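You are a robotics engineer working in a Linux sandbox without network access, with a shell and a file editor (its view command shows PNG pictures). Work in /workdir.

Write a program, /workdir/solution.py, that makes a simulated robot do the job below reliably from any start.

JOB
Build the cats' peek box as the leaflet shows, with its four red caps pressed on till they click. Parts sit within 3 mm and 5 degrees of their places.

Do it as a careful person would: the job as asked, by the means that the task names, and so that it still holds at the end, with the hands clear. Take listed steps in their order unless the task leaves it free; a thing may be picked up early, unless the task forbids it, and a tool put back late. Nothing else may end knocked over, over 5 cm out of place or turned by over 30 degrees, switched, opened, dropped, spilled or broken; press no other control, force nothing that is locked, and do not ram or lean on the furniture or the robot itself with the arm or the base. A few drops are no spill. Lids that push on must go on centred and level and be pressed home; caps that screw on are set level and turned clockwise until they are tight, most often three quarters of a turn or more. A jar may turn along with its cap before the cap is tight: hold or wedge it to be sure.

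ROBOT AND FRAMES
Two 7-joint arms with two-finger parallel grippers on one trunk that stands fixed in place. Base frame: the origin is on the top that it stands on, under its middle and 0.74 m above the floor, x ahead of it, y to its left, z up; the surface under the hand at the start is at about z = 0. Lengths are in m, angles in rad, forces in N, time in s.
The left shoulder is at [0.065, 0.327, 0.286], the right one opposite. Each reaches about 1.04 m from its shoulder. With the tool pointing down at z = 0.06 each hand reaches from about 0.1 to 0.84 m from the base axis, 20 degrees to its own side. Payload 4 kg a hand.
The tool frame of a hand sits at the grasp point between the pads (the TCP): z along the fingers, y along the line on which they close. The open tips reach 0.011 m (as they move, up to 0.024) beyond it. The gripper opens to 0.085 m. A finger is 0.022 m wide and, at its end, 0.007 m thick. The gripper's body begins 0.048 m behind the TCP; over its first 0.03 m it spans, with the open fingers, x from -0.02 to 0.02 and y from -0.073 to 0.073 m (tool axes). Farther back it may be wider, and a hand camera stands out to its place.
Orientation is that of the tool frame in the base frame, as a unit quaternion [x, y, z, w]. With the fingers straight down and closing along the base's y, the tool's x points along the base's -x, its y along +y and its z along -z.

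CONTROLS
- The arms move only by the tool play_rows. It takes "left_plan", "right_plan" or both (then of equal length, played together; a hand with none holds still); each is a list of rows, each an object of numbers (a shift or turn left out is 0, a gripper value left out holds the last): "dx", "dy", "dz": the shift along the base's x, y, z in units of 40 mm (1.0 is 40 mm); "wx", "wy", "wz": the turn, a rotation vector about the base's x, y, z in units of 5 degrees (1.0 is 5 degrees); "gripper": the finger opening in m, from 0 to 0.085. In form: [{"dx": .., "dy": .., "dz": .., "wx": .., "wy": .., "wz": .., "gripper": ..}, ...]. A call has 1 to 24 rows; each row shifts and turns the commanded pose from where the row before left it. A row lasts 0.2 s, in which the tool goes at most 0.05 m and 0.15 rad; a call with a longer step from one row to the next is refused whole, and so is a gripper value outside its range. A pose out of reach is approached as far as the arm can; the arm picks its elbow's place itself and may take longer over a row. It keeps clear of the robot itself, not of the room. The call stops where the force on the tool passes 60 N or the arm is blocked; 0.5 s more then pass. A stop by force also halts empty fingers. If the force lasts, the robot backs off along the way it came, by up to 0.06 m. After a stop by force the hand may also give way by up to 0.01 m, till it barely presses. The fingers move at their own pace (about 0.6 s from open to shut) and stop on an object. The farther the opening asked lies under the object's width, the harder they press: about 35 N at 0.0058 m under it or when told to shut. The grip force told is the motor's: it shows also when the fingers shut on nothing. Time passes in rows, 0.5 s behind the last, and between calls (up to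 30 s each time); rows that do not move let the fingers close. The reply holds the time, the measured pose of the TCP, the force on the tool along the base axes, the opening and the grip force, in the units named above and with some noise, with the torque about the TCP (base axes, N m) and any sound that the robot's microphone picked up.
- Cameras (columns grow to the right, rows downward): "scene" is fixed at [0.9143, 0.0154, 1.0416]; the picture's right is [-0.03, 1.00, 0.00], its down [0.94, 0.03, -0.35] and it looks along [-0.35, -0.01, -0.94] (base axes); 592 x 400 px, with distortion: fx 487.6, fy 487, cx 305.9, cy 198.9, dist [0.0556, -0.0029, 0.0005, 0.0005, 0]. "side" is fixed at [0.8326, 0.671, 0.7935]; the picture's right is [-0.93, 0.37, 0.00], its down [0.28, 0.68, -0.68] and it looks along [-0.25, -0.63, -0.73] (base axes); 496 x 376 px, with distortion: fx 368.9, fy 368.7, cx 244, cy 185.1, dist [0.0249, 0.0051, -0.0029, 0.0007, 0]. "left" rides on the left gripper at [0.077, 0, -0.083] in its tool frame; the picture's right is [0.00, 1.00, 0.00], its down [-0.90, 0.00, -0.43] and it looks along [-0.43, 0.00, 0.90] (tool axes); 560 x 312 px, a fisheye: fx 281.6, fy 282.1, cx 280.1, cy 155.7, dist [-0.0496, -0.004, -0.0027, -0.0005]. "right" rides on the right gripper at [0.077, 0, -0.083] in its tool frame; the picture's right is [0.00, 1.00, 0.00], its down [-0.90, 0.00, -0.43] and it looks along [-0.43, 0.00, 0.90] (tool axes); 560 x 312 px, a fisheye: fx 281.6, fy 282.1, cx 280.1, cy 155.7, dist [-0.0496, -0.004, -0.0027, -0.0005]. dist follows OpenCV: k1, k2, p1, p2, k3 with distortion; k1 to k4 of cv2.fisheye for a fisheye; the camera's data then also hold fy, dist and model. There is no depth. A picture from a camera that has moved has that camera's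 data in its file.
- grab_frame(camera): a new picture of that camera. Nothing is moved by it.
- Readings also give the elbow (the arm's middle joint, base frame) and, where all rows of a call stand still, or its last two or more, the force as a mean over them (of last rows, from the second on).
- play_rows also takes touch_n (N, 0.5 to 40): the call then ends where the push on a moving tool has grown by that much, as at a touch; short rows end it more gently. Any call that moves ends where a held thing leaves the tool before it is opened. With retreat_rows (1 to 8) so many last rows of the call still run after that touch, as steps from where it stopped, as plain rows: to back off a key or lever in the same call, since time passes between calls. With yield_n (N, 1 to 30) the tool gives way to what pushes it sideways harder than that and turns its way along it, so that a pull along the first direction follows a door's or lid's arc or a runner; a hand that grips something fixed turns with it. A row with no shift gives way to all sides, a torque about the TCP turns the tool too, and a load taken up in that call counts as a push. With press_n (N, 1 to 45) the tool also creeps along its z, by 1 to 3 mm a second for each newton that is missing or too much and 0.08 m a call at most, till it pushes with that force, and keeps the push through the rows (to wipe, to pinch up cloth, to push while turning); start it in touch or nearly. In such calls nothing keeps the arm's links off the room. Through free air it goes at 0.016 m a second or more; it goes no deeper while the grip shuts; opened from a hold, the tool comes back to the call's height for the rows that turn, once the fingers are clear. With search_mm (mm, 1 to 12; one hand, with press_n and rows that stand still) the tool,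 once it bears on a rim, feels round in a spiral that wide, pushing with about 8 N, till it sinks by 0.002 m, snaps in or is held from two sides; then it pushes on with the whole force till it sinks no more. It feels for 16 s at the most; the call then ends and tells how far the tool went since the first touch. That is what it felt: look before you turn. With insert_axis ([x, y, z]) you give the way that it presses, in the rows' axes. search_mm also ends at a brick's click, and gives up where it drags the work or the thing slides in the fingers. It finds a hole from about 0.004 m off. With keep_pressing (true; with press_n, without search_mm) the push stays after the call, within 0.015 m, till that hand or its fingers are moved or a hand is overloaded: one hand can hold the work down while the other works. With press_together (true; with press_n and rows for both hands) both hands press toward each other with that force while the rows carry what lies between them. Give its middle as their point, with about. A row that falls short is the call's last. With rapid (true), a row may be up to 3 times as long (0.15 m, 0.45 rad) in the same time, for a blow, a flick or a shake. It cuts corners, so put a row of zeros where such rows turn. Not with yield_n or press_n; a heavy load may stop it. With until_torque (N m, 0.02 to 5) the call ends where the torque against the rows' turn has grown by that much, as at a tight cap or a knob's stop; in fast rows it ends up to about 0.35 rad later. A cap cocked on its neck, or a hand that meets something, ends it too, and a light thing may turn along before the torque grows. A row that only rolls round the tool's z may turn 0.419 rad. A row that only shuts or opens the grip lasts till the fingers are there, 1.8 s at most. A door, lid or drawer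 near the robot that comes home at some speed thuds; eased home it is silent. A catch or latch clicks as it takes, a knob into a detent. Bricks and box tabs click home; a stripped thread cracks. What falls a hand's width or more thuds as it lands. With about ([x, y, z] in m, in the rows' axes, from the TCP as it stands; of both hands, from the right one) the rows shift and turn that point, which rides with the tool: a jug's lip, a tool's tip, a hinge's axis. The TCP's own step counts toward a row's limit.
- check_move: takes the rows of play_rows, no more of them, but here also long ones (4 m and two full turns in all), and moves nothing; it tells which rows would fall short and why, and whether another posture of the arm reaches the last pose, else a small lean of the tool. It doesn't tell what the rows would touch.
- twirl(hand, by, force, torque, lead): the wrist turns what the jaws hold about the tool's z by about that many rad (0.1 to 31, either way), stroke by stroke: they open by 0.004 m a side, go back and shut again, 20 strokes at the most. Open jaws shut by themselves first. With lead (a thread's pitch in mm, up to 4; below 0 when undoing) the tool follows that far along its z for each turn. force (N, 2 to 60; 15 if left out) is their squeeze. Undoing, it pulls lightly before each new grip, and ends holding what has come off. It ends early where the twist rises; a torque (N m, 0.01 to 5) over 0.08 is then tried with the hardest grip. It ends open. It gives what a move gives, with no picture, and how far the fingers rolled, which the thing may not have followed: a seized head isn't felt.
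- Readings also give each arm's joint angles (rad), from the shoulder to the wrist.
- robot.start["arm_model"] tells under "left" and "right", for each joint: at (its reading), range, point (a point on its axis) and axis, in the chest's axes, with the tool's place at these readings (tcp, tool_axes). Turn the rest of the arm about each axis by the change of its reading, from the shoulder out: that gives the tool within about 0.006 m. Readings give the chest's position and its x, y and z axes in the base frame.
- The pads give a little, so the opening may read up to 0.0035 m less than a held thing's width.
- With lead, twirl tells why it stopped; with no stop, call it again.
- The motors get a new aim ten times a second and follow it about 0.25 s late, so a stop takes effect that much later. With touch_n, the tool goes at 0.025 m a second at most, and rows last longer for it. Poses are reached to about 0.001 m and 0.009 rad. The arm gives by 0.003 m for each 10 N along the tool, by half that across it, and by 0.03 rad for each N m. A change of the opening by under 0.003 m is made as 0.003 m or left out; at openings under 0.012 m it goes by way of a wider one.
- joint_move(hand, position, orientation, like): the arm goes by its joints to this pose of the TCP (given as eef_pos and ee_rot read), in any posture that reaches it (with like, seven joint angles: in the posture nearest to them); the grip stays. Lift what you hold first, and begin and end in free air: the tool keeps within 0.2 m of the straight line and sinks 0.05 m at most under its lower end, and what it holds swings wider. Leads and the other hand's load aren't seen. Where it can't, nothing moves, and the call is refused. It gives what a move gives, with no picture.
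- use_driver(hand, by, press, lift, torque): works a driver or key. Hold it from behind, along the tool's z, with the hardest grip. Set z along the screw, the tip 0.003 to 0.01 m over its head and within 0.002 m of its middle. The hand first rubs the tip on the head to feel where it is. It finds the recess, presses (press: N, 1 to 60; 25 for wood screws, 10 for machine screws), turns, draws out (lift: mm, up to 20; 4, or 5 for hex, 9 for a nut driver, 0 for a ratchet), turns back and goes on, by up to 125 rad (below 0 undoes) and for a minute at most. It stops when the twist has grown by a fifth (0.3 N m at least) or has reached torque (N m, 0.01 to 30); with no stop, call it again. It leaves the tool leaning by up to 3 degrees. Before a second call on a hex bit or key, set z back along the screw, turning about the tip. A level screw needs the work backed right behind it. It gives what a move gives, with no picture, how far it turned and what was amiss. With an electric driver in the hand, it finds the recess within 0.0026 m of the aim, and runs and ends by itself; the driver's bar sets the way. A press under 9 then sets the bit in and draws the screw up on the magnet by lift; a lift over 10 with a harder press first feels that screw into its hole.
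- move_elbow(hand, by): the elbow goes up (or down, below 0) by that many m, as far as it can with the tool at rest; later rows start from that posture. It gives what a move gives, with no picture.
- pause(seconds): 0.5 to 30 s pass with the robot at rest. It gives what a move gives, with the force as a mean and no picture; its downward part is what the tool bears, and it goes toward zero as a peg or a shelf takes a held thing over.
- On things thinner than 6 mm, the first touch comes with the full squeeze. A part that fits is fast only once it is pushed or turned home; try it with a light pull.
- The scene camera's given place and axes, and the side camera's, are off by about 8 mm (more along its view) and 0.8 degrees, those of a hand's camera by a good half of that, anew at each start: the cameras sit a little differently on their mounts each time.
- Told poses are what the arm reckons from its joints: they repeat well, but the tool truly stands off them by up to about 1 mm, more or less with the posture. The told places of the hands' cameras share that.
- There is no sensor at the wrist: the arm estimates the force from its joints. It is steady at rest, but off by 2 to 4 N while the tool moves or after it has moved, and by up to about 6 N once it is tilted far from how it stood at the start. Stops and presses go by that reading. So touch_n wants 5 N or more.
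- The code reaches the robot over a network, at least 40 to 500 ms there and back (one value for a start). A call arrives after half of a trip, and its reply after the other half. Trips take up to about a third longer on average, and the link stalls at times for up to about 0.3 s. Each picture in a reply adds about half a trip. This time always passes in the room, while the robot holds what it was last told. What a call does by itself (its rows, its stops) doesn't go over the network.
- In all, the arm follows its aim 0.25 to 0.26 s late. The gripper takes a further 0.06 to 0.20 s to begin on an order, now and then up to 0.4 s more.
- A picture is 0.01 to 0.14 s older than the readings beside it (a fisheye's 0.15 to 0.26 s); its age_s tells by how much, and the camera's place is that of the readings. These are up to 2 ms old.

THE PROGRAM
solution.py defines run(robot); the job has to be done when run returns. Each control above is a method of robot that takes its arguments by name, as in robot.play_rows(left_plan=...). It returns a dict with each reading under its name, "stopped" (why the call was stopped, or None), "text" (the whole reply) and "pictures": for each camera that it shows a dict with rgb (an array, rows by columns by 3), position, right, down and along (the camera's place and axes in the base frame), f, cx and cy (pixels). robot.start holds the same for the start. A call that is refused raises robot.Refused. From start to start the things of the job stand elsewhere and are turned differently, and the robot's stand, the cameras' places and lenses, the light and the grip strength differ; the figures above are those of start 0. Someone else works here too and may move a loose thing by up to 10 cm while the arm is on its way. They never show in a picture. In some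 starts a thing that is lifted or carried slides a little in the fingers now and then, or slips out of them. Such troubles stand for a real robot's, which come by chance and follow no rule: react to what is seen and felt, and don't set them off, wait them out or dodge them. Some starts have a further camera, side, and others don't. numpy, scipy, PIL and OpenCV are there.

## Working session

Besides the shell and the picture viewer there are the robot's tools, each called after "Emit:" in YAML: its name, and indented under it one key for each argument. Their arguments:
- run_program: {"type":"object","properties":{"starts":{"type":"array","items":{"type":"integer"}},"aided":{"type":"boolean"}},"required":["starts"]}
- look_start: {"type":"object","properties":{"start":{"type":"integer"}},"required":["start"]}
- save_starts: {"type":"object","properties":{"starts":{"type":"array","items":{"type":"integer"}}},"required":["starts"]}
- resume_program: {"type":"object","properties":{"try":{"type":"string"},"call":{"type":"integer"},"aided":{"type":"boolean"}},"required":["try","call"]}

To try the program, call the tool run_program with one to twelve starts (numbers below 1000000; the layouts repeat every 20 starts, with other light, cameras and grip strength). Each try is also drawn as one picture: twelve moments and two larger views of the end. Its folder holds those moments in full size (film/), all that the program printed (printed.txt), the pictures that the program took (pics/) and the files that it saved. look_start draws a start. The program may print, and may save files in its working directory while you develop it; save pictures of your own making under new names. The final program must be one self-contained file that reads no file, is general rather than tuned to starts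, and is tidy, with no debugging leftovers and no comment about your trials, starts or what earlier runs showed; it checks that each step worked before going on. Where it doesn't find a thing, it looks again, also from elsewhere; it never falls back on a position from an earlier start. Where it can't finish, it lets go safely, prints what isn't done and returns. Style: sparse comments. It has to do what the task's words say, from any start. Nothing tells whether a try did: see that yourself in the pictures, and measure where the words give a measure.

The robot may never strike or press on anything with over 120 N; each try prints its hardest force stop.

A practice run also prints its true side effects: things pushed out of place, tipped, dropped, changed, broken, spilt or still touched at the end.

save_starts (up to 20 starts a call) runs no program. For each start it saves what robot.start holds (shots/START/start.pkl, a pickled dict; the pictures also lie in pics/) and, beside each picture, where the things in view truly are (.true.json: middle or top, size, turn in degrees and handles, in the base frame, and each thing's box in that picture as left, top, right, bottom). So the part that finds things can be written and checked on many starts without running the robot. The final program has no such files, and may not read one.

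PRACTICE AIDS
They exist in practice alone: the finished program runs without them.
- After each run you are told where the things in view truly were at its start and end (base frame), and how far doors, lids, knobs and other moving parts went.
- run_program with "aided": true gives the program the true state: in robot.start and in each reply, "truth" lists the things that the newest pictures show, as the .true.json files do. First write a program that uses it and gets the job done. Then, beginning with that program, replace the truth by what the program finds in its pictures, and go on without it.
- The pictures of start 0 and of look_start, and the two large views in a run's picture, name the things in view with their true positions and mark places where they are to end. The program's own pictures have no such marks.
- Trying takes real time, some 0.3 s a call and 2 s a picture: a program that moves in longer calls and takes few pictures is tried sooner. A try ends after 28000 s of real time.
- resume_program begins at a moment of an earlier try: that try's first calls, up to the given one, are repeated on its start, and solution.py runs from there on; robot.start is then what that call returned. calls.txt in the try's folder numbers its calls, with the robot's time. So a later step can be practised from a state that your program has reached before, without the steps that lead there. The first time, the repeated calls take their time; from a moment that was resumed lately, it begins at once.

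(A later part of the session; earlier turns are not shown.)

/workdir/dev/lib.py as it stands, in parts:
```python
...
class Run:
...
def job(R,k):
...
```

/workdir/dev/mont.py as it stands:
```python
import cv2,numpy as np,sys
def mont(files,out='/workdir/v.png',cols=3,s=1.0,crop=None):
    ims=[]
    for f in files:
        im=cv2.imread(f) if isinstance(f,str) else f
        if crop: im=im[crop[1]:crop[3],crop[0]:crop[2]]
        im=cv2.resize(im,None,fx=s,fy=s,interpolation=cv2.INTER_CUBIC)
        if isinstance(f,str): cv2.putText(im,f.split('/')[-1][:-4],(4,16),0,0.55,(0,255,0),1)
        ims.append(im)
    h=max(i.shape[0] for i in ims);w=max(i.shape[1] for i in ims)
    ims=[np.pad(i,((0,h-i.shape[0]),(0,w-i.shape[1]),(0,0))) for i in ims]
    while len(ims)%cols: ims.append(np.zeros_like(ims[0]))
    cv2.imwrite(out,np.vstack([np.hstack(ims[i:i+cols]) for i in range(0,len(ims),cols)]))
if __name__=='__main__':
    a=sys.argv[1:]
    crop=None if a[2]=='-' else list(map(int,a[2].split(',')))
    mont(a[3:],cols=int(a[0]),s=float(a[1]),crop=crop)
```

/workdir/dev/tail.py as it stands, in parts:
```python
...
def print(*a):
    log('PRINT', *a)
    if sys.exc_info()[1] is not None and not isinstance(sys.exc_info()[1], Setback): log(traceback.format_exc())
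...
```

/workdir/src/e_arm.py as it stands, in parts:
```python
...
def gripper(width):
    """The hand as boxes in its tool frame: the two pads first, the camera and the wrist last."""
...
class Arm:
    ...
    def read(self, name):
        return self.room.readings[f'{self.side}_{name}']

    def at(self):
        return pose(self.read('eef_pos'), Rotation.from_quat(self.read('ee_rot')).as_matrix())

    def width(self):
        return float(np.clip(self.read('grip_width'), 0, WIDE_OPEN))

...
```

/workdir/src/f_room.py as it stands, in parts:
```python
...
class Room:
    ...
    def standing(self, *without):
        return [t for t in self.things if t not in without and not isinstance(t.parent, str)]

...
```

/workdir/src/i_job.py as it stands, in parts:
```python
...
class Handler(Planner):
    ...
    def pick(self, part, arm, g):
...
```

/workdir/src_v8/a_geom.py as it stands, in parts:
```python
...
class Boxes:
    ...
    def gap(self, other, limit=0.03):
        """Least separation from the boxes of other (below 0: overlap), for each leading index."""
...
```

```bash
cd /workdir && awk -F'[][ ]' '$2>=430 && $2<=540' runs/043_start366/log.txt | cut -c1-220 | head -120; cat runs/043_start366/printed.txt | head
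```

```text
[447 989] register 0.76 [ 1.2 -0.3 -0.1 -0. ]
[447 989] sits post True [ 0.3  0.1  0.2  0.1 -0.3  0.2] misfit 0.5 [  0.73 115.81] lead 4 true[ 0.2  0.3 -0. ] yaw90.0 tilt0 #89
[447 989] sits post True [ 0.5 -0.1  0.  -0.1 -0.3  0.1] misfit 0.5 [  0.73 240.28] lead 9 true[ 0.2  0.1 -0.1] yaw0.0 tilt0 #90
[447 989] sits post True [ 0.2 -0.1  0.1 -0.1 -0.1  0.1] misfit 0.2 [  0.69 430.96] lead 33 true[-0.2  0.1  0.1] yaw-90.0 tilt0 #91
[447 989] sits short divider True [-0.1 -0.3  0.  -0.3 -0.1  0.1] misfit 0.4 [  0.77 385.88] lead 5 true[-0.   0.2  0.3] yaw-180.0 tilt1 #92
[447 989] sits long divider True [-0.1  0.4  0.1  0.2  0.   0. ] misfit 0.6 [  0.82 522.28] lead 5 true[-0.   0.2 -0.7] yaw90.0 tilt0 #93
[453 1000] gauge [0.71 0.69 0.76] inhand [ 7.3  0.4  6.3 -0.5  0.9  0. ] floor [-0.6  0.   0.2  0.2] obs [-1.  -0.2 -1.5] err [ 1.  -0.5 28.7 -0.3 -0.1 -0.2] #94
[454 1003]       lower 20.5 [0. 0.] [-0.   0.5 20.3  0.2 -0.3  0.3] [-0.8, 1.6, -2.2]
[456 1003] gauge [0.67 0.63 0.76] inhand [ 7.2  0.4  6.4 -0.4  1.   0. ] floor [-0.   0.2  0.   0. ] obs [-0.9 -0.3 -1.5] err [ 0.1  0.4 20.2  0.1 -0.3  0.2] #95
[457 1008]       lower 17.5 [0. 0.] [ 0.4 -0.1 18.  -0.3  0.3 -0.2] [-1.8, 1.8, -1.7]
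[458 1009]       lower 14.0 [0. 0.] [-0.5  0.4 13.7  0.2  0.3  0.3] [-0.9, 1.6, -2.5]
[459 1012]       lower 4.5 [0. 0.] [-0.6  0.   4.8  0.1 -0.2 -0.2] [0.7, 1.8, -2.9]
[461 1012] gauge [0.76 0.64 0.75] inhand [ 7.4  0.4  6.1 -0.5  1.   0. ] floor [-0.5  0.1 -0.1 -0.1] obs [-1.1 -0.5 -1.7] err [-0.3 -0.4  4.8 -0.1 -0.1 -0.1] #96
[461 1012] THREAD post 12 tries 1
[462 1016]     play_rows stopped in row 4 (right hand): touch
[462 1016]       lower -1.8 [0. 0.] [ 0.   0.1  3.2 -0.1 -0.1 -0.1] [0.1, 1.6, -2.0]
[464 1016] gauge [0.75 0.65 0.75] inhand [ 7.4  0.4  6.1 -0.5  1.2 -0.1] floor [-0.3  0.1 -0.1 -0. ] obs [-1.1 -0.6 -2. ] err [ 0.2  0.1  3.4 -0.2 -0.1  0. ] #97
[465 1020]       lower -3.0 [0. 0.] [ 0.5  0.4  3.4  0.2 -0.   0.1] [-1.8, -0.7, 5.1]
[467 1020] gauge [0.72 0.68 0.74] inhand [ 7.5  0.5  6.1 -0.6  1.3 -0. ] floor [ 0.3 -0.   0.1 -0. ] obs [-1.1 -0.5 -1.8] err [0.2 0.4 3.3 0.  0.  0.2] #98
[468 1025]       lower -4.8 [0. 0.] [ 0.9  2.7  2.9  0.7 -0.2  0.1] [-2.3, -1.5, 13.4]
[470 1025] gauge [0.71 0.63 0.74] inhand [ 8.   0.8  5.2 -0.6  1.7  0.2] floor [ 0.1 -0.1  0.2 -0. ] obs [-1.2 -0.2 -1.8] err [ 0.4  1.9  3.1  0.3 -0.   0.1] #99
[470 1025] PRINT Setback: the post does not go home
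[470 1025] == set_down  #100
[470 1025] PLAN post 0.11 [350 270   0] z[-0. -0.  1.] yaw180 seat [-97.  67.   5.] left [-2  0 65] z[ 0.26  0.   -0.97] yaw180 lean 15 15 cpu 0.2 #101
[471 1030]     move_elbow {'hand': 'right', 'by': 0.026848721339099657} [0.3851, -0.177, 0.5057]
[477 1050]     move_elbow {'hand': 'right', 'by': 0.08454924309747447} [0.356, -0.175, 0.542]
[480 1056]     play_rows stopped in row 8 (right hand): touch
[482 1060] == review  #102
[483 1066]     move_elbow {'hand': 'right', 'by': 0.02960287412626028} [0.3211, -0.116, 0.5371]
[495 1095]     move_elbow {'hand': 'right', 'by': 0.08236079188193146} [0.2942, -0.1251, 0.5699]
[501 1109] register 0.17 [ 0.   0.4 -0.2  0.1]
[501 1109] register 0.8 [-18.6  21.9  -0.3  11.5]
[501 1109] sits post True [ 0.2 -0.1  0.3  0.1 -0.2 -0.1] misfit 0.4 [  0.7  256.16] lead 11 true[-0.4  0.3  0.4] yaw102.0 tilt0 #103
[501 1109] sits post True [-0.   0.2  0.1  0.   0.1 -0.1] misfit 0.3 [  0.76 290.56] lead 22 true[-0.1  0.9  0.3] yaw11.0 tilt0 #104
[501 1109] sits post True [-0.3 -0.4 -0.1 -0.3  0.1  2.3] misfit 1.3 [  0.71 242.51] lead 15 true[-0.5 -0.2  0.4] yaw-76.0 tilt0 #105
[501 1109] sits short divider True [ 0.2  0.   0.1 -0.   0.  -0.1] misfit 0.3 [  0.79 484.18] lead 7 true[-0.5  0.5  0.6] yaw-169.0 tilt0 #106
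[501 1109] sits long divider True [ 0.2  0.2 -0.1  0.1 -0.1 -0. ] misfit 0.4 [  0.84 586.74] lead 11 true[-0.5  0.5 -0.4] yaw102.0 tilt0 #107
[501 1109] == add post #108
[511 1146] cand post [] #109
[511 1146] inspect post False +3 0.14 -4 [326 395   2] z[ 0.   -0.01  1.  ] yaw-180 true[ -4.   46.5 -31.2] yaw-180.0 tilt90 #110
[511 1146] PRINT Setback: lost a post
[511 1146] == review  #111
[524 1178] register 0.76 [0.  0.2 0.  0. ]
[524 1178] sits post True [-0.2 -0.2  0.1 -0.   0.  -0.7] misfit 0.5 [  0.75 306.68] lead 16 true[-0.4  0.   0.3] yaw102.0 tilt0 #112
[524 1178] sits post True [ 0.2  0.2  0.1  0.  -0.1 -0.4] misfit 0.4 [  0.72 408.94] lead 27 true[-0.1  0.7  0.3] yaw11.0 tilt0 #113
[524 1178] sits post True [ 0.  -0.   0.1 -0.2  0.   1.2] misfit 0.6 [  0.73 324.55] lead 25 true[-0.4 -0.4  0.4] yaw-76.0 tilt0 #114
[524 1178] sits short divider True [ 0.1 -0.2  0.2 -0.2 -0.2 -0.1] misfit 0.5 [  0.77 494.53] lead -2 true[-0.4  0.3  0.6] yaw-169.0 tilt0 #115
[524 1178] sits long divider True [ 0.2  0.2  0.2  0.3 -0.1 -0. ] misfit 0.7 [  0.76 551.24] lead 6 true[-0.4  0.3 -0.4] yaw102.0 tilt0 #116
[524 1178] == hunt post #117
[538 1211] cand post [((0.69), [322, 441, 13]), ((0.69), [322, 441, 13])] #118
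[538 1211] cand post [((0.69), [322, 441, 13]), ((0.69), [322, 441, 13]), ((0.69), [322, 441, 13])] #119
[538 1211] inspect post True +0 0.69 22 [322 483  13] z[ 0. -1. -0.] yaw-175 true[-0.4  0.4  0.4] yaw-180.0 tilt90 #120
[538 1211] == add post #121
```

```bash
cd /workdir && cat dev/tail.py; cat dev/lib.py; cat dev/show.py
```

```text
# ======== dev instrumentation ========
import pickle, time, traceback, resource, sys
np.set_printoptions(precision=2, suppress=True, linewidth=200)
LOG = open('log.txt', 'w'); REC = open('rec.pkl', 'wb'); DUMP = open('dump.pkl', 'wb')
class G: lifts = 0; origin = None; n = 0; clock = 0; truth = None; job = None; k = 0; t0 = time.process_time()
_print = print
def log(*a): _print(f'[{G.n} {G.clock:.0f}]', *a, file=LOG, flush=True)
def print(*a):
    log('PRINT', *a)
    if sys.exc_info()[1] is not None and not isinstance(sys.exc_info()[1], Setback): log(traceback.format_exc())
def mmdeg(d): return np.r_[d[:3] * 1000, np.degrees(d[3:])]
def brief(T):
    return f'{np.round(T[:3,3]*1000).astype(int)} z{np.round(T[:3,2],2)} yaw{math.degrees(math.atan2(T[1,0],T[0,0])):.0f}'
class Proxy:
    def __init__(s, r): s.r = r; s.start = r.start; s.Refused = r.Refused; s.rec('start', r.start)
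    def rec(s, name, r):
        q = dict(r)
        if q.get('pictures'): q['pictures'] = {c: {k: v for k, v in p.items() if k != 'rgb'} for c, p in q['pictures'].items()}
        pickle.dump((name, G.n, q), REC); REC.flush()
    def __getattr__(s, name):
        def f(**k):
            try: r = getattr(s.r, name)(**k)
            except s.r.Refused as e: log('REFUSED', name, e); s.rec(name, {'refused': str(e)}); raise
            G.n += 1; G.clock = r.get('clock', G.clock); s.rec(name, r)
            if r.get('truth'): G.truth = r['truth']
            for p in (r.get('pictures') or {}).values(): p['n'] = G.n
            if name == 'check_move':
                if 'fall short' in r['text']: log('check', r['text'][:260].replace('\n', ' '))
            elif name != 'grab_frame':
                extra = [l for l in r['text'].split('\n') if not l.startswith(('left', 'right', 'chest', 'clock', 'truth'))]
                extra = [e.split('; the commanded')[0].replace('the force on the tool changed by as much as was asked', 'touch')[:200] for e in extra]
                extra = [e for e in extra if not e.startswith(('hardest press', 'stops so far'))]
                if name == 'move_elbow': extra += [k, r[k['hand'] + '_elbow']]
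                if extra or name != 'play_rows': log('   ', name, *extra)
            return r
        return f
_vi = View.__init__
def _view_init(s, picture, *a): _vi(s, picture, *a); s.n = picture.get('n')
View.__init__ = _view_init
def dump(tag, views):
    J = G.job; G.k += 1
    things = [(t.shape.name, t.local, t.parent if not isinstance(t.parent, Thing) else 'floor') for t in J.things]
    pickle.dump(dict(k=G.k, tag=tag, n=G.n, things=things, truth=G.truth,
                     views=[(v.n, v.side, v.mount.local, v.local, v.tools, v.robot_boxes.poses, v.robot_boxes.half) for v in views],
                     origin=G.origin, limits=(J.limits.poses, J.limits.half), casts={a.side: a.mount.cast for a in J.arms}, clicked=[J.things.index(t) for t in J.clicked if t in J.things], arms=[(a.mount.local, a.camera, a.aim, a.grip) for a in J.arms]), DUMP); DUMP.flush()
    return f'#{G.k}'
def wrap(cls, name):
    def deco(after):
        old = getattr(cls, name)
        def new(*a, **k): return after(old, *a, **k)
        setattr(cls, name, new)
    return deco
def true_gap(t):
    c = [(np.array(x['centre']) - t.centre(G.job.tools()), x) for x in G.truth or [] if x['name'].endswith(t.shape.name)]
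    if not c: return ''
    d, x = min(c, key=lambda d: np.linalg.norm(d[0])); return f"true{np.round(d*1000,1)} yaw{x['yaw']} tilt{x['tilt']}"
@wrap(Job, 'survey')
def _(old, s):
    old(s); log('survey done cpu', round(time.process_time() - G.t0), 'mounts', *[mmdeg(offset(a.mount.local, np.eye(4))) for a in s.arms], 'casts', *[a.mount.cast for a in s.arms], dump('survey', []))
    for t in s.things: log('   ', t.shape.name, brief(t.at()))
@wrap(Job, 'adjust')
def _(old, s, views):
    old(s, views); log('adjust', np.array([support([v], s.floor, s.things)[0] for v in views[:8]]), dump('adjust', views))
@wrap(Job, 'candidates')
def _(old, s, views, shape, *a):
    r = old(s, views, shape, *a); log('cand', shape.name, [(round(support(views, t, s.standing())[0], 2), np.round(t.centre() * 1000).astype(int).tolist()) for t in r[:7]].__repr__().replace('np.float64', ''), dump('cand', views)); return r
@wrap(Job, 'inspect')
def _(old, s, t, views):
    n = len(views); r = old(s, t, views)
    log('inspect', t.shape.name, r, f'+{len(views)-n}', round(support(views, t, s.standing())[0], 2), round(lead(views, t, s.standing())), brief(t.local), true_gap(t), dump('inspect', views)); return r
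@wrap(Job, 'plan')
def _(old, s, parts, seats):
    t = time.process_time(); p = old(s, parts, seats); P, W, C = grasps(p.part.shape)
    if p.seat is None: log('PLAN', p.part.shape.name, 'NO SEAT', p.cost, brief(p.part.local), true_gap(p.part), dump('plan', [])); return p
    log('PLAN', p.part.shape.name, round(p.cost, 2), brief(p.part.local), 'seat', np.round(p.seat[:3, 3] * 1000), *[f'{a.side} {brief(P[g])}' for a, g in p.holds],
        'lean', round(math.degrees(leaning(p.part.local @ P[p.holds[0][1]]))), round(math.degrees(leaning(s.floor.at() @ p.seat @ P[p.holds[-1][1]]))), 'cpu', round(time.process_time() - t, 1), dump('plan', []))
    G.seat = p.seat; return p
@wrap(Job, 'plan_shove')
def _(old, s, part):
    t = time.process_time(); r = old(s, part); log('SHOVE', r and (r[0].side, brief(r[1]), r[2] * 1000), 'cpu', round(time.process_time() - t, 1)); return r
@wrap(Job, 'take')
def _(old, s, arm, part, Gp, *a):
    log('take', arm.side, 'err', mmdeg(offset(arm.at(), part.at(s.tools()) @ Gp)), true_gap(part))
    try: old(s, arm, part, Gp, *a)
    finally: log('   width', arm.read('grip_width'), arm.read('grip_force'), arm.read('contact_force'))
    G.nominal = part.local
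def seat_err(s, arm): return mmdeg(offset(arm.held.at(s.tools()), s.floor.at() @ G.seat))
@wrap(Job, 'gauge')
def _(old, s, arm, views, box=False):
    f = s.floor.local.copy()
    try: old(s, arm, views, box)
    finally: log('gauge', np.array([support([v], arm.held, s.things)[0] for v in views] + [pooled_support(views, s.built(), s.things)]), 'inhand', mmdeg(offset(arm.held.local, G.nominal)).round(1), 'floor', mmdeg(offset(s.floor.local, f))[[0, 1, 2, 5]].round(1),
        'obs', mmdeg(offset(views[-1].local, np.eye(4)))[:3].round(1), 'err', seat_err(s, arm).round(1) if box else '', dump('gauge', views))
@wrap(Fitting, 'lower')
def _(old, s, h, *a, **k):
    r = old(s, h, *a, **k); log('      lower', round(h * 1000, 1), np.round(s.aside * 1000, 1), seat_err(s.job, s.arm).round(1), s.arm.read('contact_force')); return r
@wrap(Fitting, 'thread')
def _(old, s, gate):
    n = G.lifts
    try: old(s, gate)
    finally: log('THREAD', s.part.shape.name, round(gate * 1000), 'tries', G.lifts - n + 1)
@wrap(Fitting, 'lift')
def _(old, s, h): G.lifts += 1; log('      lift', s.heights()[::4] * 1000); old(s, h)
@wrap(Job, 'sits')
def _(old, s, part, views):
    r = old(s, part, views); t, scene = Thing(part.shape, part.at()), [t for t in s.things if t is not part]; fit(views, [t], {t: sigma(2, 2, 3, 1, 1, 2)}, scene)
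    log('sits', part.shape.name, r, mmdeg(offset(t.local, part.at())).round(1), 'misfit', round(misfit(part.shape, t.local, part.at()) * 1000, 1), np.array(support(views, t, scene)), 'lead', round(lead(views, t, scene)), true_gap(part), dump('sits', views)); return r
@wrap(Job, 'register')
def _(old, s, views, *a, **k):
    f = s.floor.local.copy(); r = old(s, views, *a, **k)
    if 'hand' not in k or r < SURE: log('register', round(r, 2), mmdeg(offset(s.floor.local, f))[[0, 1, 2, 5]].round(1))
    return r
@wrap(Job, 'press')
def _(old, s, cap):
    _play = Arm.play; seat = cap.local
    def spy(a, *x, **k):
        r = _play(a, *x, **k); log('   press at', ((apply(a.at(), tip_reach(0) * EZ[None])[0] - (s.floor.at() @ seat)[:3, 3]) * 1000).round(1), a.read('contact_force'), r and r[:60]); return r
    Arm.play = spy
    try: return old(s, cap)
    finally: Arm.play = _play
for _name in ('add', 'review', 'put_back', 'set_down', 'hand_over', 'hunt'):
    def _mk(name):
        @wrap(Job, name)
        def _(old, s, *a):
            if name != 'hunt' or s.missing(a[0]): log('==', name, getattr(a[0], 'name', '') if a else '', dump(name, []))
            return old(s, *a)
    _mk(_name)
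_ji = Job.__init__
def _job_init(s, r): G.job = s; _ji(s, r)
Job.__init__ = _job_init
_run = run
def run(robot):
    try: _run(Proxy(robot))
    except Exception: log(traceback.format_exc()); _print('CRASH')
    log('END cpu', round(time.process_time() - G.t0), 'MB', resource.getrusage(0).ru_maxrss // 1024)
import pickle,glob,sys,os,time
for f in sorted(glob.glob('/workdir/src/*.py')): exec(compile(open(f).read(),f,'exec'))
sys.path.insert(0,'/workdir/dev')
from mont import mont
np.set_printoptions(precision=2,suppress=True,linewidth=170)
TOLD={'left':pose((0.07683,-0.00097,-0.0833),rot(np.radians([-20,-19.98,88.33]))),'right':pose((0.07575,-0.00035,-0.08225),rot(np.radians([-20,-19.98,88.33])))}
def fingers(w):
    h=w/2*1000; t=(-0.0335+math.sqrt(0.0575**2-(w/2-0.0055)**2))*1000
    return Boxes.spans(*[b for s in (-1,1) for b in ((-12.5,12.5,s*(h-1),s*(h+9),t-40,t+1),(-21,21,s*(h-1),s*(h+33),t-80,t-36))])
def mkview(f,mounts):
    r=pickle.load(open(f,'rb')); side,p=list(r['pictures'].items())[0]
    v=View(p,side,mounts[side]); T=v.told@inv(TOLD[side]); v.tools={side:T}
    v.robot_boxes=fingers(r['last'][side+'_grip_width'] if 'last' in r else 0.085).at(T); v.name=os.path.basename(f)[:-4]; v.truth=r.get('truth')
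    return v
def draw(v,things,scene=(),s=2,box=None):
    im=cv2.resize(v.rgb.astype(np.uint8)[:,:,::-1],None,fx=s,fy=s,interpolation=cv2.INTER_CUBIC); im=np.ascontiguousarray(im); allp=[]
    for si in sightings([v],things,scene):
        gap,trust,uv,n,q=si.match(1.0); allp.append(uv)
        for p,g,t in zip(uv,gap,trust):
            c=(0,255,0) if t>0.4 and abs(g)<0.6 else (0,255,255) if t>0.4 else (255,0,255)
            cv2.circle(im,tuple(np.round(((p+0.5)*s-0.5)*16).astype(int)),10 if s<3 else 16,c,-1,cv2.LINE_AA,4)
    if box:
        c=v.project(box[0][None])[0] if box[0] is not None else np.concatenate(allp).mean(0)
        c=((c+.5)*s).astype(int); w,h=box[1]*s//2,box[2]*s//2
        im=np.pad(im,((2000,2000),(2000,2000),(0,0)))[2000+c[1]-h:2000+c[1]+h,2000+c[0]-w:2000+c[0]+w].copy()
    cv2.putText(im,getattr(v,'name',''),(4,16),0,0.55,(0,255,0),1)
    return im
def mmdeg(d): return np.r_[d[:3]*1000,np.degrees(d[3:])]
def ortho(v,o,u,w,hu,hv,res=0.00025,grid=0.01,gain=1):
    a=np.arange(-hu,hu,res);b=np.arange(-hv,hv,res)
    X=np.array(o)+a[None,:,None]*np.array(u)+b[:,None,None]*np.array(w)
    m=v.project(X).astype(np.float32)
    im=np.clip(cv2.remap(v.rgb[:,:,::-1].copy(),m[...,0],m[...,1],cv2.INTER_CUBIC)*gain,0,255).astype(np.uint8)
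    for g in np.arange(-50,51)*grid:
        for h in np.arange(-50,51)*grid:
            cv2.circle(im,(int(round((g+hu)/res)),int(round((h+hv)/res))),2 if (abs(g)<1e-6 or abs(h)<1e-6) else 1,(255,0,255),-1)
    cv2.putText(im,getattr(v,'name',''),(4,16),0,0.55,(0,255,0),1)
    return im
SH={'peek box floor':FLOOR,'peek box lid':LID,'corner post':POST,'post cap':CAP,'long wall':LONG_WALL,'short wall':SHORT_WALL,'long divider':LONG_DIVIDER,'short divider':SHORT_DIVIDER}
def gt(s):
    D=pickle.load(open('/workdir/dev/gt.pkl','rb'))[s]; mounts={k:Mount() for k in D['mounts']}
    for k in mounts: mounts[k].local=D['mounts'][k]
    views=[]
    for n,j in D['jit'].items():
        v=mkview(f'/workdir/runs/009_start{s}/{n}.pkl',mounts); v.local=j; views.append(v)
    return views,[Thing(SH[n],T) for n,T,t in D['things']],Thing(BOARD,flat(D['fx']+.03,D['fy']-.004,0))
STARTS=(101,103,106,109,111,113,115,116)
import json
def loads(f):
    out=[]
    with open(f,'rb') as h:
        while True:
            try: out.append(pickle.load(h))
            except Exception: return out
BYNAME={s.name:s for s in (*SH.values(),BOARD)}
class Run:
    def __init__(s,name):
        s.dir=glob.glob(f'/workdir/runs/{name}*')[0]; s.D={d['k']:d for d in loads(s.dir+'/dump.pkl')}; s.R={n:(nm,r) for nm,n,r in loads(s.dir+'/rec.pkl') if 'refused' not in r}
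    def pic(s,n,side):
        p=dict(s.R[n][1]['pictures'][side]); files=sorted((f for f in glob.glob(s.dir+'/pics/*.png') if int(os.path.basename(f).split('_')[0])),key=lambda f:int(os.path.basename(f).split('_')[0]))
        grabs=[m for m in sorted(s.R) if s.R[m][0]=='grab_frame']; f=files[grabs.index(n)-len(grabs)]; assert side in f and len(files)==len(grabs),(len(files),len(grabs))
        p['rgb']=cv2.imread(f)[:,:,::-1]; return p
    def state(s,k):
        d=s.D[k]; things=[Thing(BYNAME[n],T,p) for n,T,p in d['things']]
        floor=next((t for t in things if t.shape is FLOOR),None)
        for t in things:
            if t.parent=='floor': t.parent=floor
        views=[]
        for n,side,m,l,tools,bp,bh in d['views']:
            mt=Mount(); mt.local=m; mt.cast=d.get('casts',{}).get(side,mt.cast); v=View(s.pic(n,side),side,mt); v.local=l; v.tools=tools; v.robot_boxes=Boxes(bp,bh); v.name=f'#{k} {n} {side}'; views.append(v)
        return views,things
def job(R,k):
    class Fake:
        class Refused(Exception): pass
    d=R.D[k]; r=Fake(); o=d.get('origin') or R.R[0][1]; r.start={**o,'pictures':{c:{**p,'rgb':np.zeros((4,4,3))} for c,p in o['pictures'].items()}}
    J=Job(r); n=max(m for m in R.R if m<=d['n'] and R.R[m][0] not in('grab_frame','check_move')); J.readings=dict(R.R[n][1])
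    views,J.things=R.state(k); J.floor=next(t for t in J.things if t.shape is FLOOR); J.board=next(t for t in J.things if t.shape is BOARD); J.limits=Boxes(*d['limits']) if 'limits' in d else surroundings(J.board.local)
    for a,(m,c,aim,grip) in zip(J.arms,d['arms']):
        a.mount.local,a.camera,a.aim,a.grip=m,c,aim,grip; a.mount.cast=d.get('casts',{}).get(a.side,a.mount.cast); a.held=next((t for t in J.things if t.parent==a.side),None)
    return J,views
def put(J,a,T,w=None):
    a.aim=T; J.readings[a.side+'_eef_pos']=T[:3,3]; J.readings[a.side+'_ee_rot']=Rotation.from_matrix(T[:3,:3]).as_quat()
    if w is not None: J.readings[a.side+'_grip_width']=w
# show.py RUN k[,k..] [scale] [raw] : overlays of dumps
exec(open('/workdir/dev/lib.py').read())
R=Run(sys.argv[1]); sc=int(sys.argv[3]) if len(sys.argv)>3 else 1; ims=[]
for k in map(int,sys.argv[2].split(',')):
    views,things=R.state(k)
    for v in views[-6:]: ims.append(draw(v,[] if 'raw' in sys.argv else [t for t in things if t.shape is not BOARD],things,sc))
mont(ims,cols=2 if sc>1 or len(ims)<5 else 3)
```

```bash
cd /workdir && cat > /tmp/a.py <<'E'
exec(open('/workdir/dev/lib.py').read())
R=Run('043_start366')
for n in range(466,490):
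    nm,r=R.R[n]
    if nm in('grab_frame',): 
        print(n,nm,[ (t['name'],t['centre'],t['yaw']) for t in r.get('truth',[]) if 'floor' in t['name']]); continue
    if nm=='check_move': print(n,nm,r['text'][:150]); continue
    print(n,nm,r['clock'],r['right_eef_pos'],r['right_contact_force'],r['right_grip_width'],r['left_eef_pos'],r['left_contact_force'],r['right_elbow'],r['stopped'],[l for l in r['text'].split('\n') if 'heard' in l])
E
python /tmp/a.py; awk -F'[][ ]' '$2>=300 && $2<=430' runs/043_start366/log.txt | grep -v "sits\|move_elbow" | cut -c1-220
```

```text
466 grab_frame [('peek box floor', [0.5, 0.131, 0.018], 90.0)]
467 grab_frame [('peek box floor', [0.501, 0.131, 0.018], 90.0)]
468 play_rows 1024.8 [0.5674, 0.2153, 0.0966] [-2.3, -1.5, 13.4] 0.026 [0.5333, 0.289, 0.1604] [-0.8, 0.5, 2.2] [0.4161, -0.2251, 0.484] None []
469 grab_frame [('peek box floor', [0.501, 0.131, 0.018], 90.0)]
470 grab_frame [('peek box floor', [0.501, 0.131, 0.018], 90.0)]
471 move_elbow 1030.0 [0.5678, 0.2155, 0.0966] [-1.6, -0.8, 12.7] 0.026 [0.5333, 0.289, 0.1604] [-0.9, 0.6, 2.2] [0.3851, -0.177, 0.5057] None []
472 check_move every row is in reach
473 play_rows 1036.4 [0.5681, 0.2153, 0.0966] [-1.0, -0.3, 12.7] 0.026 [0.4561, 0.443, 0.2399] [-0.4, 0.7, 2.1] [0.3851, -0.177, 0.5057] None []
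474 play_rows 1040.4 [0.5683, 0.2153, 0.0966] [-0.9, 0.0, 12.2] 0.026 [0.4177, 0.5202, 0.2789] [1.0, -2.2, 1.5] [0.3848, -0.1771, 0.5051] None []
475 check_move every row is in reach
476 play_rows 1045.2 [0.3487, 0.2537, 0.0898] [-1.5, 2.7, -1.7] 0.026 [0.4178, 0.5202, 0.2787] [1.0, -2.3, 1.5] [0.407, -0.2129, 0.493] None []
477 move_elbow 1050.1 [0.3487, 0.2537, 0.0899] [-0.2, 2.2, -3.3] 0.026 [0.4178, 0.5202, 0.2787] [1.1, -2.4, 1.5] [0.356, -0.175, 0.542] None []
478 check_move every row is in reach
479 play_rows 1054.0 [0.3253, 0.3799, 0.0937] [1.2, 1.2, -3.1] 0.026 [0.4178, 0.5202, 0.2787] [1.2, -2.4, 1.4] [0.3202, -0.086, 0.509] None []
480 play_rows 1056.5 [0.3259, 0.38, 0.0807] [0.5, 0.7, -0.8] 0.026 [0.4178, 0.5202, 0.2787] [1.2, -2.3, 1.4] [0.323, -0.0812, 0.5011] stopped in row 8 (right hand): the force on the tool changed by as much as was asked; the commanded pose now lies on the row's line, as far along as the tool got []
481 play_rows 1057.9 [0.326, 0.3801, 0.0807] [0.5, 0.7, -1.3] 0.052 [0.4178, 0.5202, 0.2787] [1.2, -2.3, 1.6] [0.323, -0.0812, 0.5011] None []
482 play_rows 1059.8 [0.3247, 0.3441, 0.1155] [0.0, 1.6, -0.3] 0.052 [0.4179, 0.5201, 0.2787] [1.2, -2.3, 1.5] [0.3219, -0.116, 0.5359] None []
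483 move_elbow 1065.8 [0.3246, 0.3442, 0.1154] [-0.2, 1.5, -0.2] 0.052 [0.4178, 0.5202, 0.2787] [1.1, -2.4, 1.4] [0.3211, -0.116, 0.5371] None []
484 check_move every row is in reach
485 play_rows 1071.1 [0.4963, 0.1319, 0.1968] [-0.9, 0.1, -1.5] 0.052 [0.4178, 0.5202, 0.2787] [1.2, -2.4, 1.4] [0.301, -0.125, 0.5631] None []
486 grab_frame [('peek box floor', [0.481, 0.154, 0.018], 102.0)]
487 check_move every row is in reach
488 play_rows 1078.3 [0.4655, 0.1323, 0.1923] [-0.9, 0.0, -1.3] 0.052 [0.4178, 0.5202, 0.2788] [1.1, -2.3, 1.5] [0.377, -0.168, 0.511] None []
489 play_rows 1081.0 [0.4585, 0.1318, 0.1911] [0.0, 2.0, -1.2] 0.052 [0.4179, 0.5201, 0.2787] [1.1, -2.4, 1.5] [0.3909, -0.1739, 0.4928] None []
[300 701] take right err [-0.17 -0.69 -0.43  0.01 -0.13 -0.26] true[ 0.3  0.8 -0.7] yaw-172.0 tilt90
[301 702]    width 0.026 31.7 [0.3, 1.7, -0.1]
[302 704] == hand_over  #60
[312 730] gauge [0.65 0.73 0.58] inhand [ 0.  -0.  -0.2 -0.1  0.1  0.3] floor [0. 0. 0. 0.] obs [0.1 0.5 0.8] err  #61
[315 735] gauge [0.63 0.73 0.59] inhand [-0.  -0.1 -0.2 -0.2  0.1  0.3] floor [0. 0. 0. 0.] obs [0.3 0.6 1. ] err  #62
[316 740] take left err [ 1.44  1.15  0.17  0.28 -0.17 -0.11] true[-0.1  0.7 -0.6] yaw0.0 tilt47
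[317 742]    width 0.026 31.6 [-0.2, 3.2, 2.3]
[330 775] gauge [0.8  0.73 0.77] inhand [ 0.6 -0.  -0.2 -0.   0.  -0.1] floor [-0.3  0.1 -0.3  0. ] obs [-0.8 -0.   0.5] err [ 0.5 -0.3 29.7 -0.3 -0.2  0.1] #63
[331 778]       lower 20.5 [0. 0.] [ 0.2 -0.4 20.2 -0.3 -0.2 -0.3] [-1.6, -0.1, 3.8]
[333 778] gauge [0.81 0.67 0.77] inhand [ 0.6 -0.1 -0.2  0.   0.  -0.2] floor [ 0.1 -0.2 -0.1 -0.1] obs [-0.8 -0.2  0.4] err [ 0.  -0.2 20.3 -0.3 -0.2 -0.1] #64
[334 782]       lower 17.5 [0. 0.] [ 0.4  0.1 18.   0.4  0.1 -0.1] [-0.5, 0.6, 2.8]
[335 784]       lower 14.0 [0. 0.] [ 0.3 -0.3 13.7 -0.3 -0.2 -0.1] [0.1, -0.1, 2.7]
[336 786]       lower 4.5 [0. 0.] [-0.6 -0.1  4.7  0.   0.3  0.1] [0.0, -1.1, 3.5]
[338 786] gauge [0.76 0.67 0.77] inhand [ 0.5  0.  -0.1 -0.  -0.  -0.2] floor [-0.3  0.2  0.2 -0.1] obs [-0.3  0.1  0.5] err [-0.5 -0.2  4.4  0.1  0.3  0.2] #65
[338 786] THREAD post 12 tries 1
[339 791]     play_rows stopped in row 4 (left hand): touch
[339 791]       lower -1.8 [0. 0.] [ 0.1 -0.2  0.5 -0.1 -0.1  0.3] [-0.9, -0.5, 4.5]
[341 791] gauge [0.78 0.68 0.77] inhand [ 0.6  0.  -0.1 -0.   0.1 -0.3] floor [-0.1  0.2 -0.  -0. ] obs [-0.1  0.1  0.6] err [ 0.2 -0.5  0.5 -0.1 -0.2  0.4] #66
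[345 796] register 0.77 [0.2 0.  0.1 0.1]
[345 796] == add post #68
[345 796] PLAN post 2.41 [ 701 -442   14] z[-0.12  0.99 -0.  ] yaw-173 seat [-97.  67.   5.] right [ 0 14 70] z[ 0.   -0.71 -0.71] yaw90 lean 45 45 cpu 0.1 #69
[352 814] take right err [ 0.12 -0.19 -0.55  0.18 -0.12  0.23] true[  2.2 -14.3  -0.5] yaw-173.0 tilt90
[353 816]    width 0.026 31.7 [-1.4, -0.7, -1.9]
[365 846] gauge [0.72 0.56 0.78] inhand [ 6.6  0.2  7.5  0.  -0.   0.4] floor [-0.3 -0.2  0.2  0.3] obs [-1.   0.3 -1.3] err [ 2.   0.6 19.  -0.3  0.4 -1. ] #70
[366 849]       lower 20.5 [0. 0.] [-0.1  0.7 20.9  0.1  0.2  0. ] [0.6, 0.2, -3.4]
[368 849] gauge [0.69 0.64 0.78] inhand [ 6.4  0.2  7.4  0.  -0.1  0.3] floor [-0.1  0.  -0.1 -0. ] obs [-0.8  0.2 -1.3] err [-0.   0.8 21.1  0.3  0.2  0.1] #71
[369 853]       lower 17.5 [0. 0.] [ 0.5  0.1 17.2  0.3 -0.4  0.1] [0.5, 0.7, -2.3]
[370 855]       lower 14.0 [0. 0.] [-0.2 -0.8 14.2 -0.2  0.2  0.1] [0.6, 1.1, -2.0]
[371 857]       lower 4.5 [0. 0.] [-0.6 -0.3  3.8 -0.2  0.2  0.1] [0.3, 0.2, -1.7]
[373 857] gauge [0.74 0.59 0.76] inhand [ 6.3  0.2  7.6 -0.  -0.1  0.3] floor [-0.4  0.2  0.1 -0.2] obs [-0.8  0.4 -1.4] err [-0.6 -0.1  3.6 -0.2  0.3  0.3] #72
[373 857] THREAD post 12 tries 1
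[374 861]     play_rows stopped in row 3 (right hand): touch
[374 861]       lower -1.8 [0. 0.] [-0.   0.6  3.2  0.2 -0.1  0.3] [0.1, 0.0, -1.4]
[376 861] gauge [0.74 0.61 0.76] inhand [ 6.3  0.3  7.6 -0.1 -0.1  0.3] floor [ 0.  -0.2 -0.1  0. ] obs [-0.6  0.6 -1.1] err [-0.1  0.7  3.3  0.2 -0.1  0.4] #73
[377 866]       lower -3.0 [0. 0.] [ 0.2  1.   3.2  0.1 -0.1  0. ] [-1.8, 0.0, 5.2]
[379 866] gauge [0.74 0.61 0.77] inhand [ 6.4  0.3  7.5 -0.2 -0.1  0.2] floor [-0.  -0.   0.1 -0. ] obs [-0.5  0.6 -1. ] err [ 0.1  0.9  3.3  0.1 -0.   0.1] #74
[380 870]       lower -4.8 [0. 0.] [ 0.9  2.5  3.1  0.7 -0.1  0.2] [-2.8, -0.8, 14.4]
[382 870] gauge [0.69 0.61 0.76] inhand [ 6.7  0.5  7.  -0.3  0.2  0.4] floor [ 0.3  0.3 -0.  -0.1] obs [-0.6  0.9 -1.3] err [0.3 1.7 3.4 0.5 0.  0.2] #75
[382 870] PRINT Setback: the post does not go home
[382 870]       lift [3.45 3.47]
[383 874] == review  #76
[399 908] register 0.79 [ 1.2 -0.3 -0.1 -0. ]
[405 920] gauge [0.72 0.65 0.78] inhand [ 6.7  0.5  6.9 -0.3  0.1  0.4] floor [-0.7  0.   0.1  0.1] obs [-1.2 -0.2 -1.7] err [ 1.6 -0.4 29.2  0.   0.2 -0.3] #82
[406 924]       lower 20.5 [0. 0.] [-0.4 -0.1 20.2  0.   0.2 -0.3] [-1.1, 1.8, -1.3]
[408 924] gauge [0.71 0.63 0.76] inhand [ 6.9  0.5  6.9 -0.3  0.2  0.3] floor [-0.1  0.2 -0.1  0. ] obs [-1.3 -0.3 -1.7] err [-0.3 -0.5 20.1 -0.1  0.2 -0.2] #83
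[409 928]       lower 17.5 [0. 0.] [-0.1  0.  17.8 -0.1  0.1  0.3] [-0.9, 2.3, -2.2]
[410 929]       lower 14.0 [0. 0.] [ 0.1  0.5 13.1  0.1 -0.2 -0.1] [-0.4, 0.8, -3.0]
[411 932]       lower 4.5 [0. 0.] [ 0.5 -0.6  5.5  0.1 -0.3  0. ] [0.4, 0.6, -1.8]
[413 932] gauge [0.75 0.64 0.75] inhand [ 6.9  0.6  6.7 -0.4  0.1  0.3] floor [-0.3  0.2  0.1 -0.1] obs [-1.2 -0.3 -2.1] err [ 0.6 -0.8  5.5  0.1 -0.2  0.3] #84
[413 932] THREAD post 12 tries 1
[414 936]     play_rows stopped in row 5 (right hand): touch
[414 936]       lower -1.8 [0. 0.] [ 0.8 -0.5  3.1  0.2 -0.2  0.2] [-0.3, 0.5, -1.2]
[416 936] gauge [0.74 0.63 0.75] inhand [ 6.8  0.6  6.8 -0.5  0.2  0.3] floor [-0.1 -0.  -0.1 -0. ] obs [-1.3 -0.3 -2.1] err [ 0.9 -0.3  3.2  0.2 -0.2  0.2] #85
[417 941]       lower -3.0 [0. 0.] [ 1.   1.   3.4  0.3 -0.3  0.2] [-1.3, -1.7, 5.7]
[419 941] gauge [0.73 0.61 0.75] inhand [ 7.   0.6  6.6 -0.5  0.5  0.3] floor [ 0.2  0.2  0.1 -0. ] obs [-1.2 -0.5 -2. ] err [ 0.8  0.6  3.2  0.  -0.3  0.2] #86
[420 945]       lower -4.8 [0. 0.] [ 1.1  1.6  3.2  0.6 -0.  -0.3] [-2.0, -2.5, 14.0]
[422 945] gauge [0.73 0.63 0.75] inhand [ 7.3  0.7  6.2 -0.5  0.7  0.3] floor [ 0.  -0.  -0.1 -0. ] obs [-1.4 -0.2 -2.1] err [ 1.   1.1  3.3  0.3 -0.  -0.3] #87
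[422 945] PRINT Setback: the post does not go home
[422 945]       lift [3.36 3.34]
[423 950] == review  #88
```

```bash
cd /workdir && grep -n "GATES" -A3 src/b_shapes.py | head; cat > /tmp/a.py <<'E'
exec(open('/workdir/dev/lib.py').read())
R=Run('043_start366')
for k in (66,72,73,74,75,85):
    J,views=job(R,k); a=next(a for a in J.arms if a.held)
    H=gripper(a.width())
    print(k,[ (t.shape.name, [round(float(H.pick([i]).at(a.at()).gap(t.shape.hull.at(t.at())))*1000,1) for i in range(12)]) for t in J.standing() if H.at(a.at()).gap(t.shape.hull.at(t.at()))<0.006])
E
python /tmp/a.py; sed -n 60,166p src/b_shapes.py
```

```text
165:GATES = {LONG_DIVIDER: (4,), SHORT_DIVIDER: (61, 30.5, 4), POST: (11.5,),
166-         LONG_WALL: (73, 58), SHORT_WALL: (73, 58), LID: (15,), CAP: (9,)}
66 []
72 []
73 []
74 []
75 []
85 []
                if full.sum() in (1, 3):
                    s = -sides[full][0] if full.sum() == 1 else sides[~full][0]
                    yield np.r_[p, u, s[0] * v, s[1] * w, RIDGE if full.sum() == 1 else HOLLOW]

    def round_edges(self, centre, up, r, first, second, kind):
        angles = spaced(0, 2 * math.pi, min(0.55, self.step / r))
        radial = np.c_[np.cos(angles), np.sin(angles), 0 * angles] @ swing(EZ, up).T
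        return [np.r_[centre + r * n, np.cross(up, n), first @ np.array([n, up]), second @ np.array([n, up]), kind]
                for n in radial]

    def facing(self, eye, which=slice(None)):
        """Which edge points an eye (..., 3) in the part's own axes could see."""
        rays = unit(eye[..., None, :] - self.points[which])
        count = (np.einsum('nkj,...nj->...nk', self.normals[which], rays) > 0.02).sum(-1)
        kind = self.kind[which]
        return np.where(kind == HOLLOW, count == 2, np.where(kind == RIDGE, count > 0, count == 1))

    def edges(self, eye):
        """Points and directions of the edges and outlines that face an eye."""
        seen = self.facing(eye)
        points, along = [self.points[seen]], [self.along[seen]]
        for a, b, n in zip(self.profile, self.profile[1:], self.slopes):
            cosine = (n @ a - n[1] * eye[2]) / (n[0] * math.hypot(eye[0], eye[1]) + 1e-12)
            for sign in (-1, 1) if abs(cosine) < 0.9 else ():
                angle = math.atan2(eye[1], eye[0]) + sign * math.acos(cosine)
                plane = np.array([(math.cos(angle), math.sin(angle), 0), EZ])
                at = spaced(0, 1, self.step / np.linalg.norm(b - a))[:, None]
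                points.append((a + at * (b - a)) @ plane)
                along.append(unit(b - a) @ plane + 0 * at)
        return np.concatenate(points), np.concatenate(along)


def misfit(shape, T, place):
    """How far a part's corners lie from those of a place, whichever way round it may sit there."""
    ways = apply(place @ np.array(shape.alike), shape.marks)
    return np.linalg.norm(apply(T, shape.marks) - ways, axis=-1).max(1).min()


def spaced(start, end, step):
    count = max(1, round((end - start) / step))
    return start + (np.arange(count) + 0.5) / count * (end - start)


def mirrored(x, y):
    return [(sx * x, sy * y) for sx, sy in ((1, 1), (-1, 1), (-1, -1), (1, -1))]


def square(x, y, half, z0, z1):
    return x - half, x + half, y - half, y + half, z0, z1


def panel(name, colour, length, height, peek_at, peek_radius, notch=None):
    return Shape(name, colour, [(-length / 2, length / 2, -2.5, 2.5, 0, height)],
                 cuts=[(-2.9, 2.9, -2.5, 2.5, *notch)] if notch else (),
                 holes=[((x, y, height / 2), unit((0, y, 0)), peek_radius) for x, y in mirrored(peek_at, 2.5)],
                 turns=[turn(axis, 180) for axis in ([EZ] if notch else [EZ, EX, EY])])


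CORNERS = mirrored(97, 67)
FLOOR = Shape('floor', 'pale', [(-115, 115, -85, 85, 0, 16)],
              cuts=[square(x, y, 6.25, 4, 16) for x, y in CORNERS]
              + [(-94.2, 94.2, -2.75, 2.75, 12, 16), (-2.75, 2.75, -64.2, 64.2, 12, 16)],
              corner=7, step=4, turns=[turn(EZ, 180)])
LID = Shape('lid', 'pale', [(-115, 115, -85, 85, 0, 6)], turned=[(10.8, 6), (10.8, 28.5), (9.8, 30)],
            holes=[((x, y, z), up, r) for places, r in ((CORNERS, 5.3), (mirrored(48, 35), 22.8))
                   for x, y in places for z, up in ((6, EZ), (0, -EZ))],
            corner=7, step=4, turns=[turn(EZ, 180)])
# The sight passes through the lid's peek holes, between these bars.
LID.screen = Boxes.spans(*[(x0, x1, -85, 85, 0, 6) for x0, x1 in ((-115, -65), (-31, 31), (65, 115))],
                         *[(-115, 115, y0, y1, 0, 6) for y0, y1 in ((-85, -51), (-19, 19), (51, 85))],
                         square(0, 0, 7, 6, 30))
POST = Shape('post', 'brown', [square(0, 0, 12.7, 11.5, 69.5), square(0, 0, 5.9, 0, 11.5)],
             cuts=[(6, 12.7, -2.7, 2.7, 11.5, 69.5), (-2.7, 2.7, 6, 12.7, 11.5, 69.5)],
             turned=[(4.8, 69.5), (4.8, 82), (3.6, 84.5)], step=2.5)
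CAP = Shape('cap', 'red', turned=[(11.7, 0), (11.7, 11), (11.2, 14.8), (9.2, 18.5)], holes=[((0, 0, 0), -EZ, 5.2)],
            step=2.5, turns=[turn(EZ, angle) for angle in range(30, 360, 30)])
LONG_DIVIDER = panel('long divider', 'white', 188, 61, 48, 18, (30.5, 61))
SHORT_DIVIDER = panel('short divider', 'orange', 128, 61, 34, 17, (0, 30.5))
LONG_WALL = panel('long wall', 'green', 181, 57, 45, 18)
SHORT_WALL = panel('short wall', 'yellow', 121, 57, 28, 15)
PANELS = (LONG_WALL, SHORT_WALL, SHORT_DIVIDER, LONG_DIVIDER)

MAT_TOP, CAP_HEIGHT = 10 * MM, 20 * MM
HOLDERS = [(x, 279) for x in range(-125, 126, 50)]
RACK = [(105, -282 + 66 * k) for k in (-1.5, -0.5, 0.5, 1.5)]
BOARD = Shape('mat', 'blue', [(-166, 166, -421, 421, 0, 10), (87, 123, -407, -157, 10, 22)]
              + [(-140, 10, y - 5, y + 5, 10, 18) for y in (-349, -211)]
              + [(x + sx * 0.26, x + sx, y + sy - 5.7, y + sy + 5.7, 10, 25)
                 for x, y in HOLDERS for sx, sy in mirrored(11, 53)],
              cuts=[square(x, y, 6.2, 11, 22) for x, y in RACK], corner=12, step=6)
PATCH = Shape('table', 'blue', [(-50, 50, -50, 50, 10, 50)], step=50)


def seat(x, y, z, yaw=0):
    return flat(x * MM, y * MM, z * MM, yaw)


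# The leaflet's steps: each part's seats on the floor, and the heights (mm) over them where it has to thread in.
SEATS = {LONG_DIVIDER: [seat(0, 0, 12)],
         SHORT_DIVIDER: [seat(0, 0, 12, 90)],
         POST: [seat(x, y, 4.5, 180 + 90 * k) for k, (x, y) in enumerate(CORNERS)],
         LONG_WALL: [seat(0, y, 16) for y in (-67, 67)],
         SHORT_WALL: [seat(x, 0, 16, 90) for x in (-97, 97)],
         LID: [seat(0, 0, 74)],
         CAP: [seat(x, y, 80) for x, y in CORNERS]}
GATES = {LONG_DIVIDER: (4,), SHORT_DIVIDER: (61, 30.5, 4), POST: (11.5,),
         LONG_WALL: (73, 58), SHORT_WALL: (73, 58), LID: (15,), CAP: (9,)}
```

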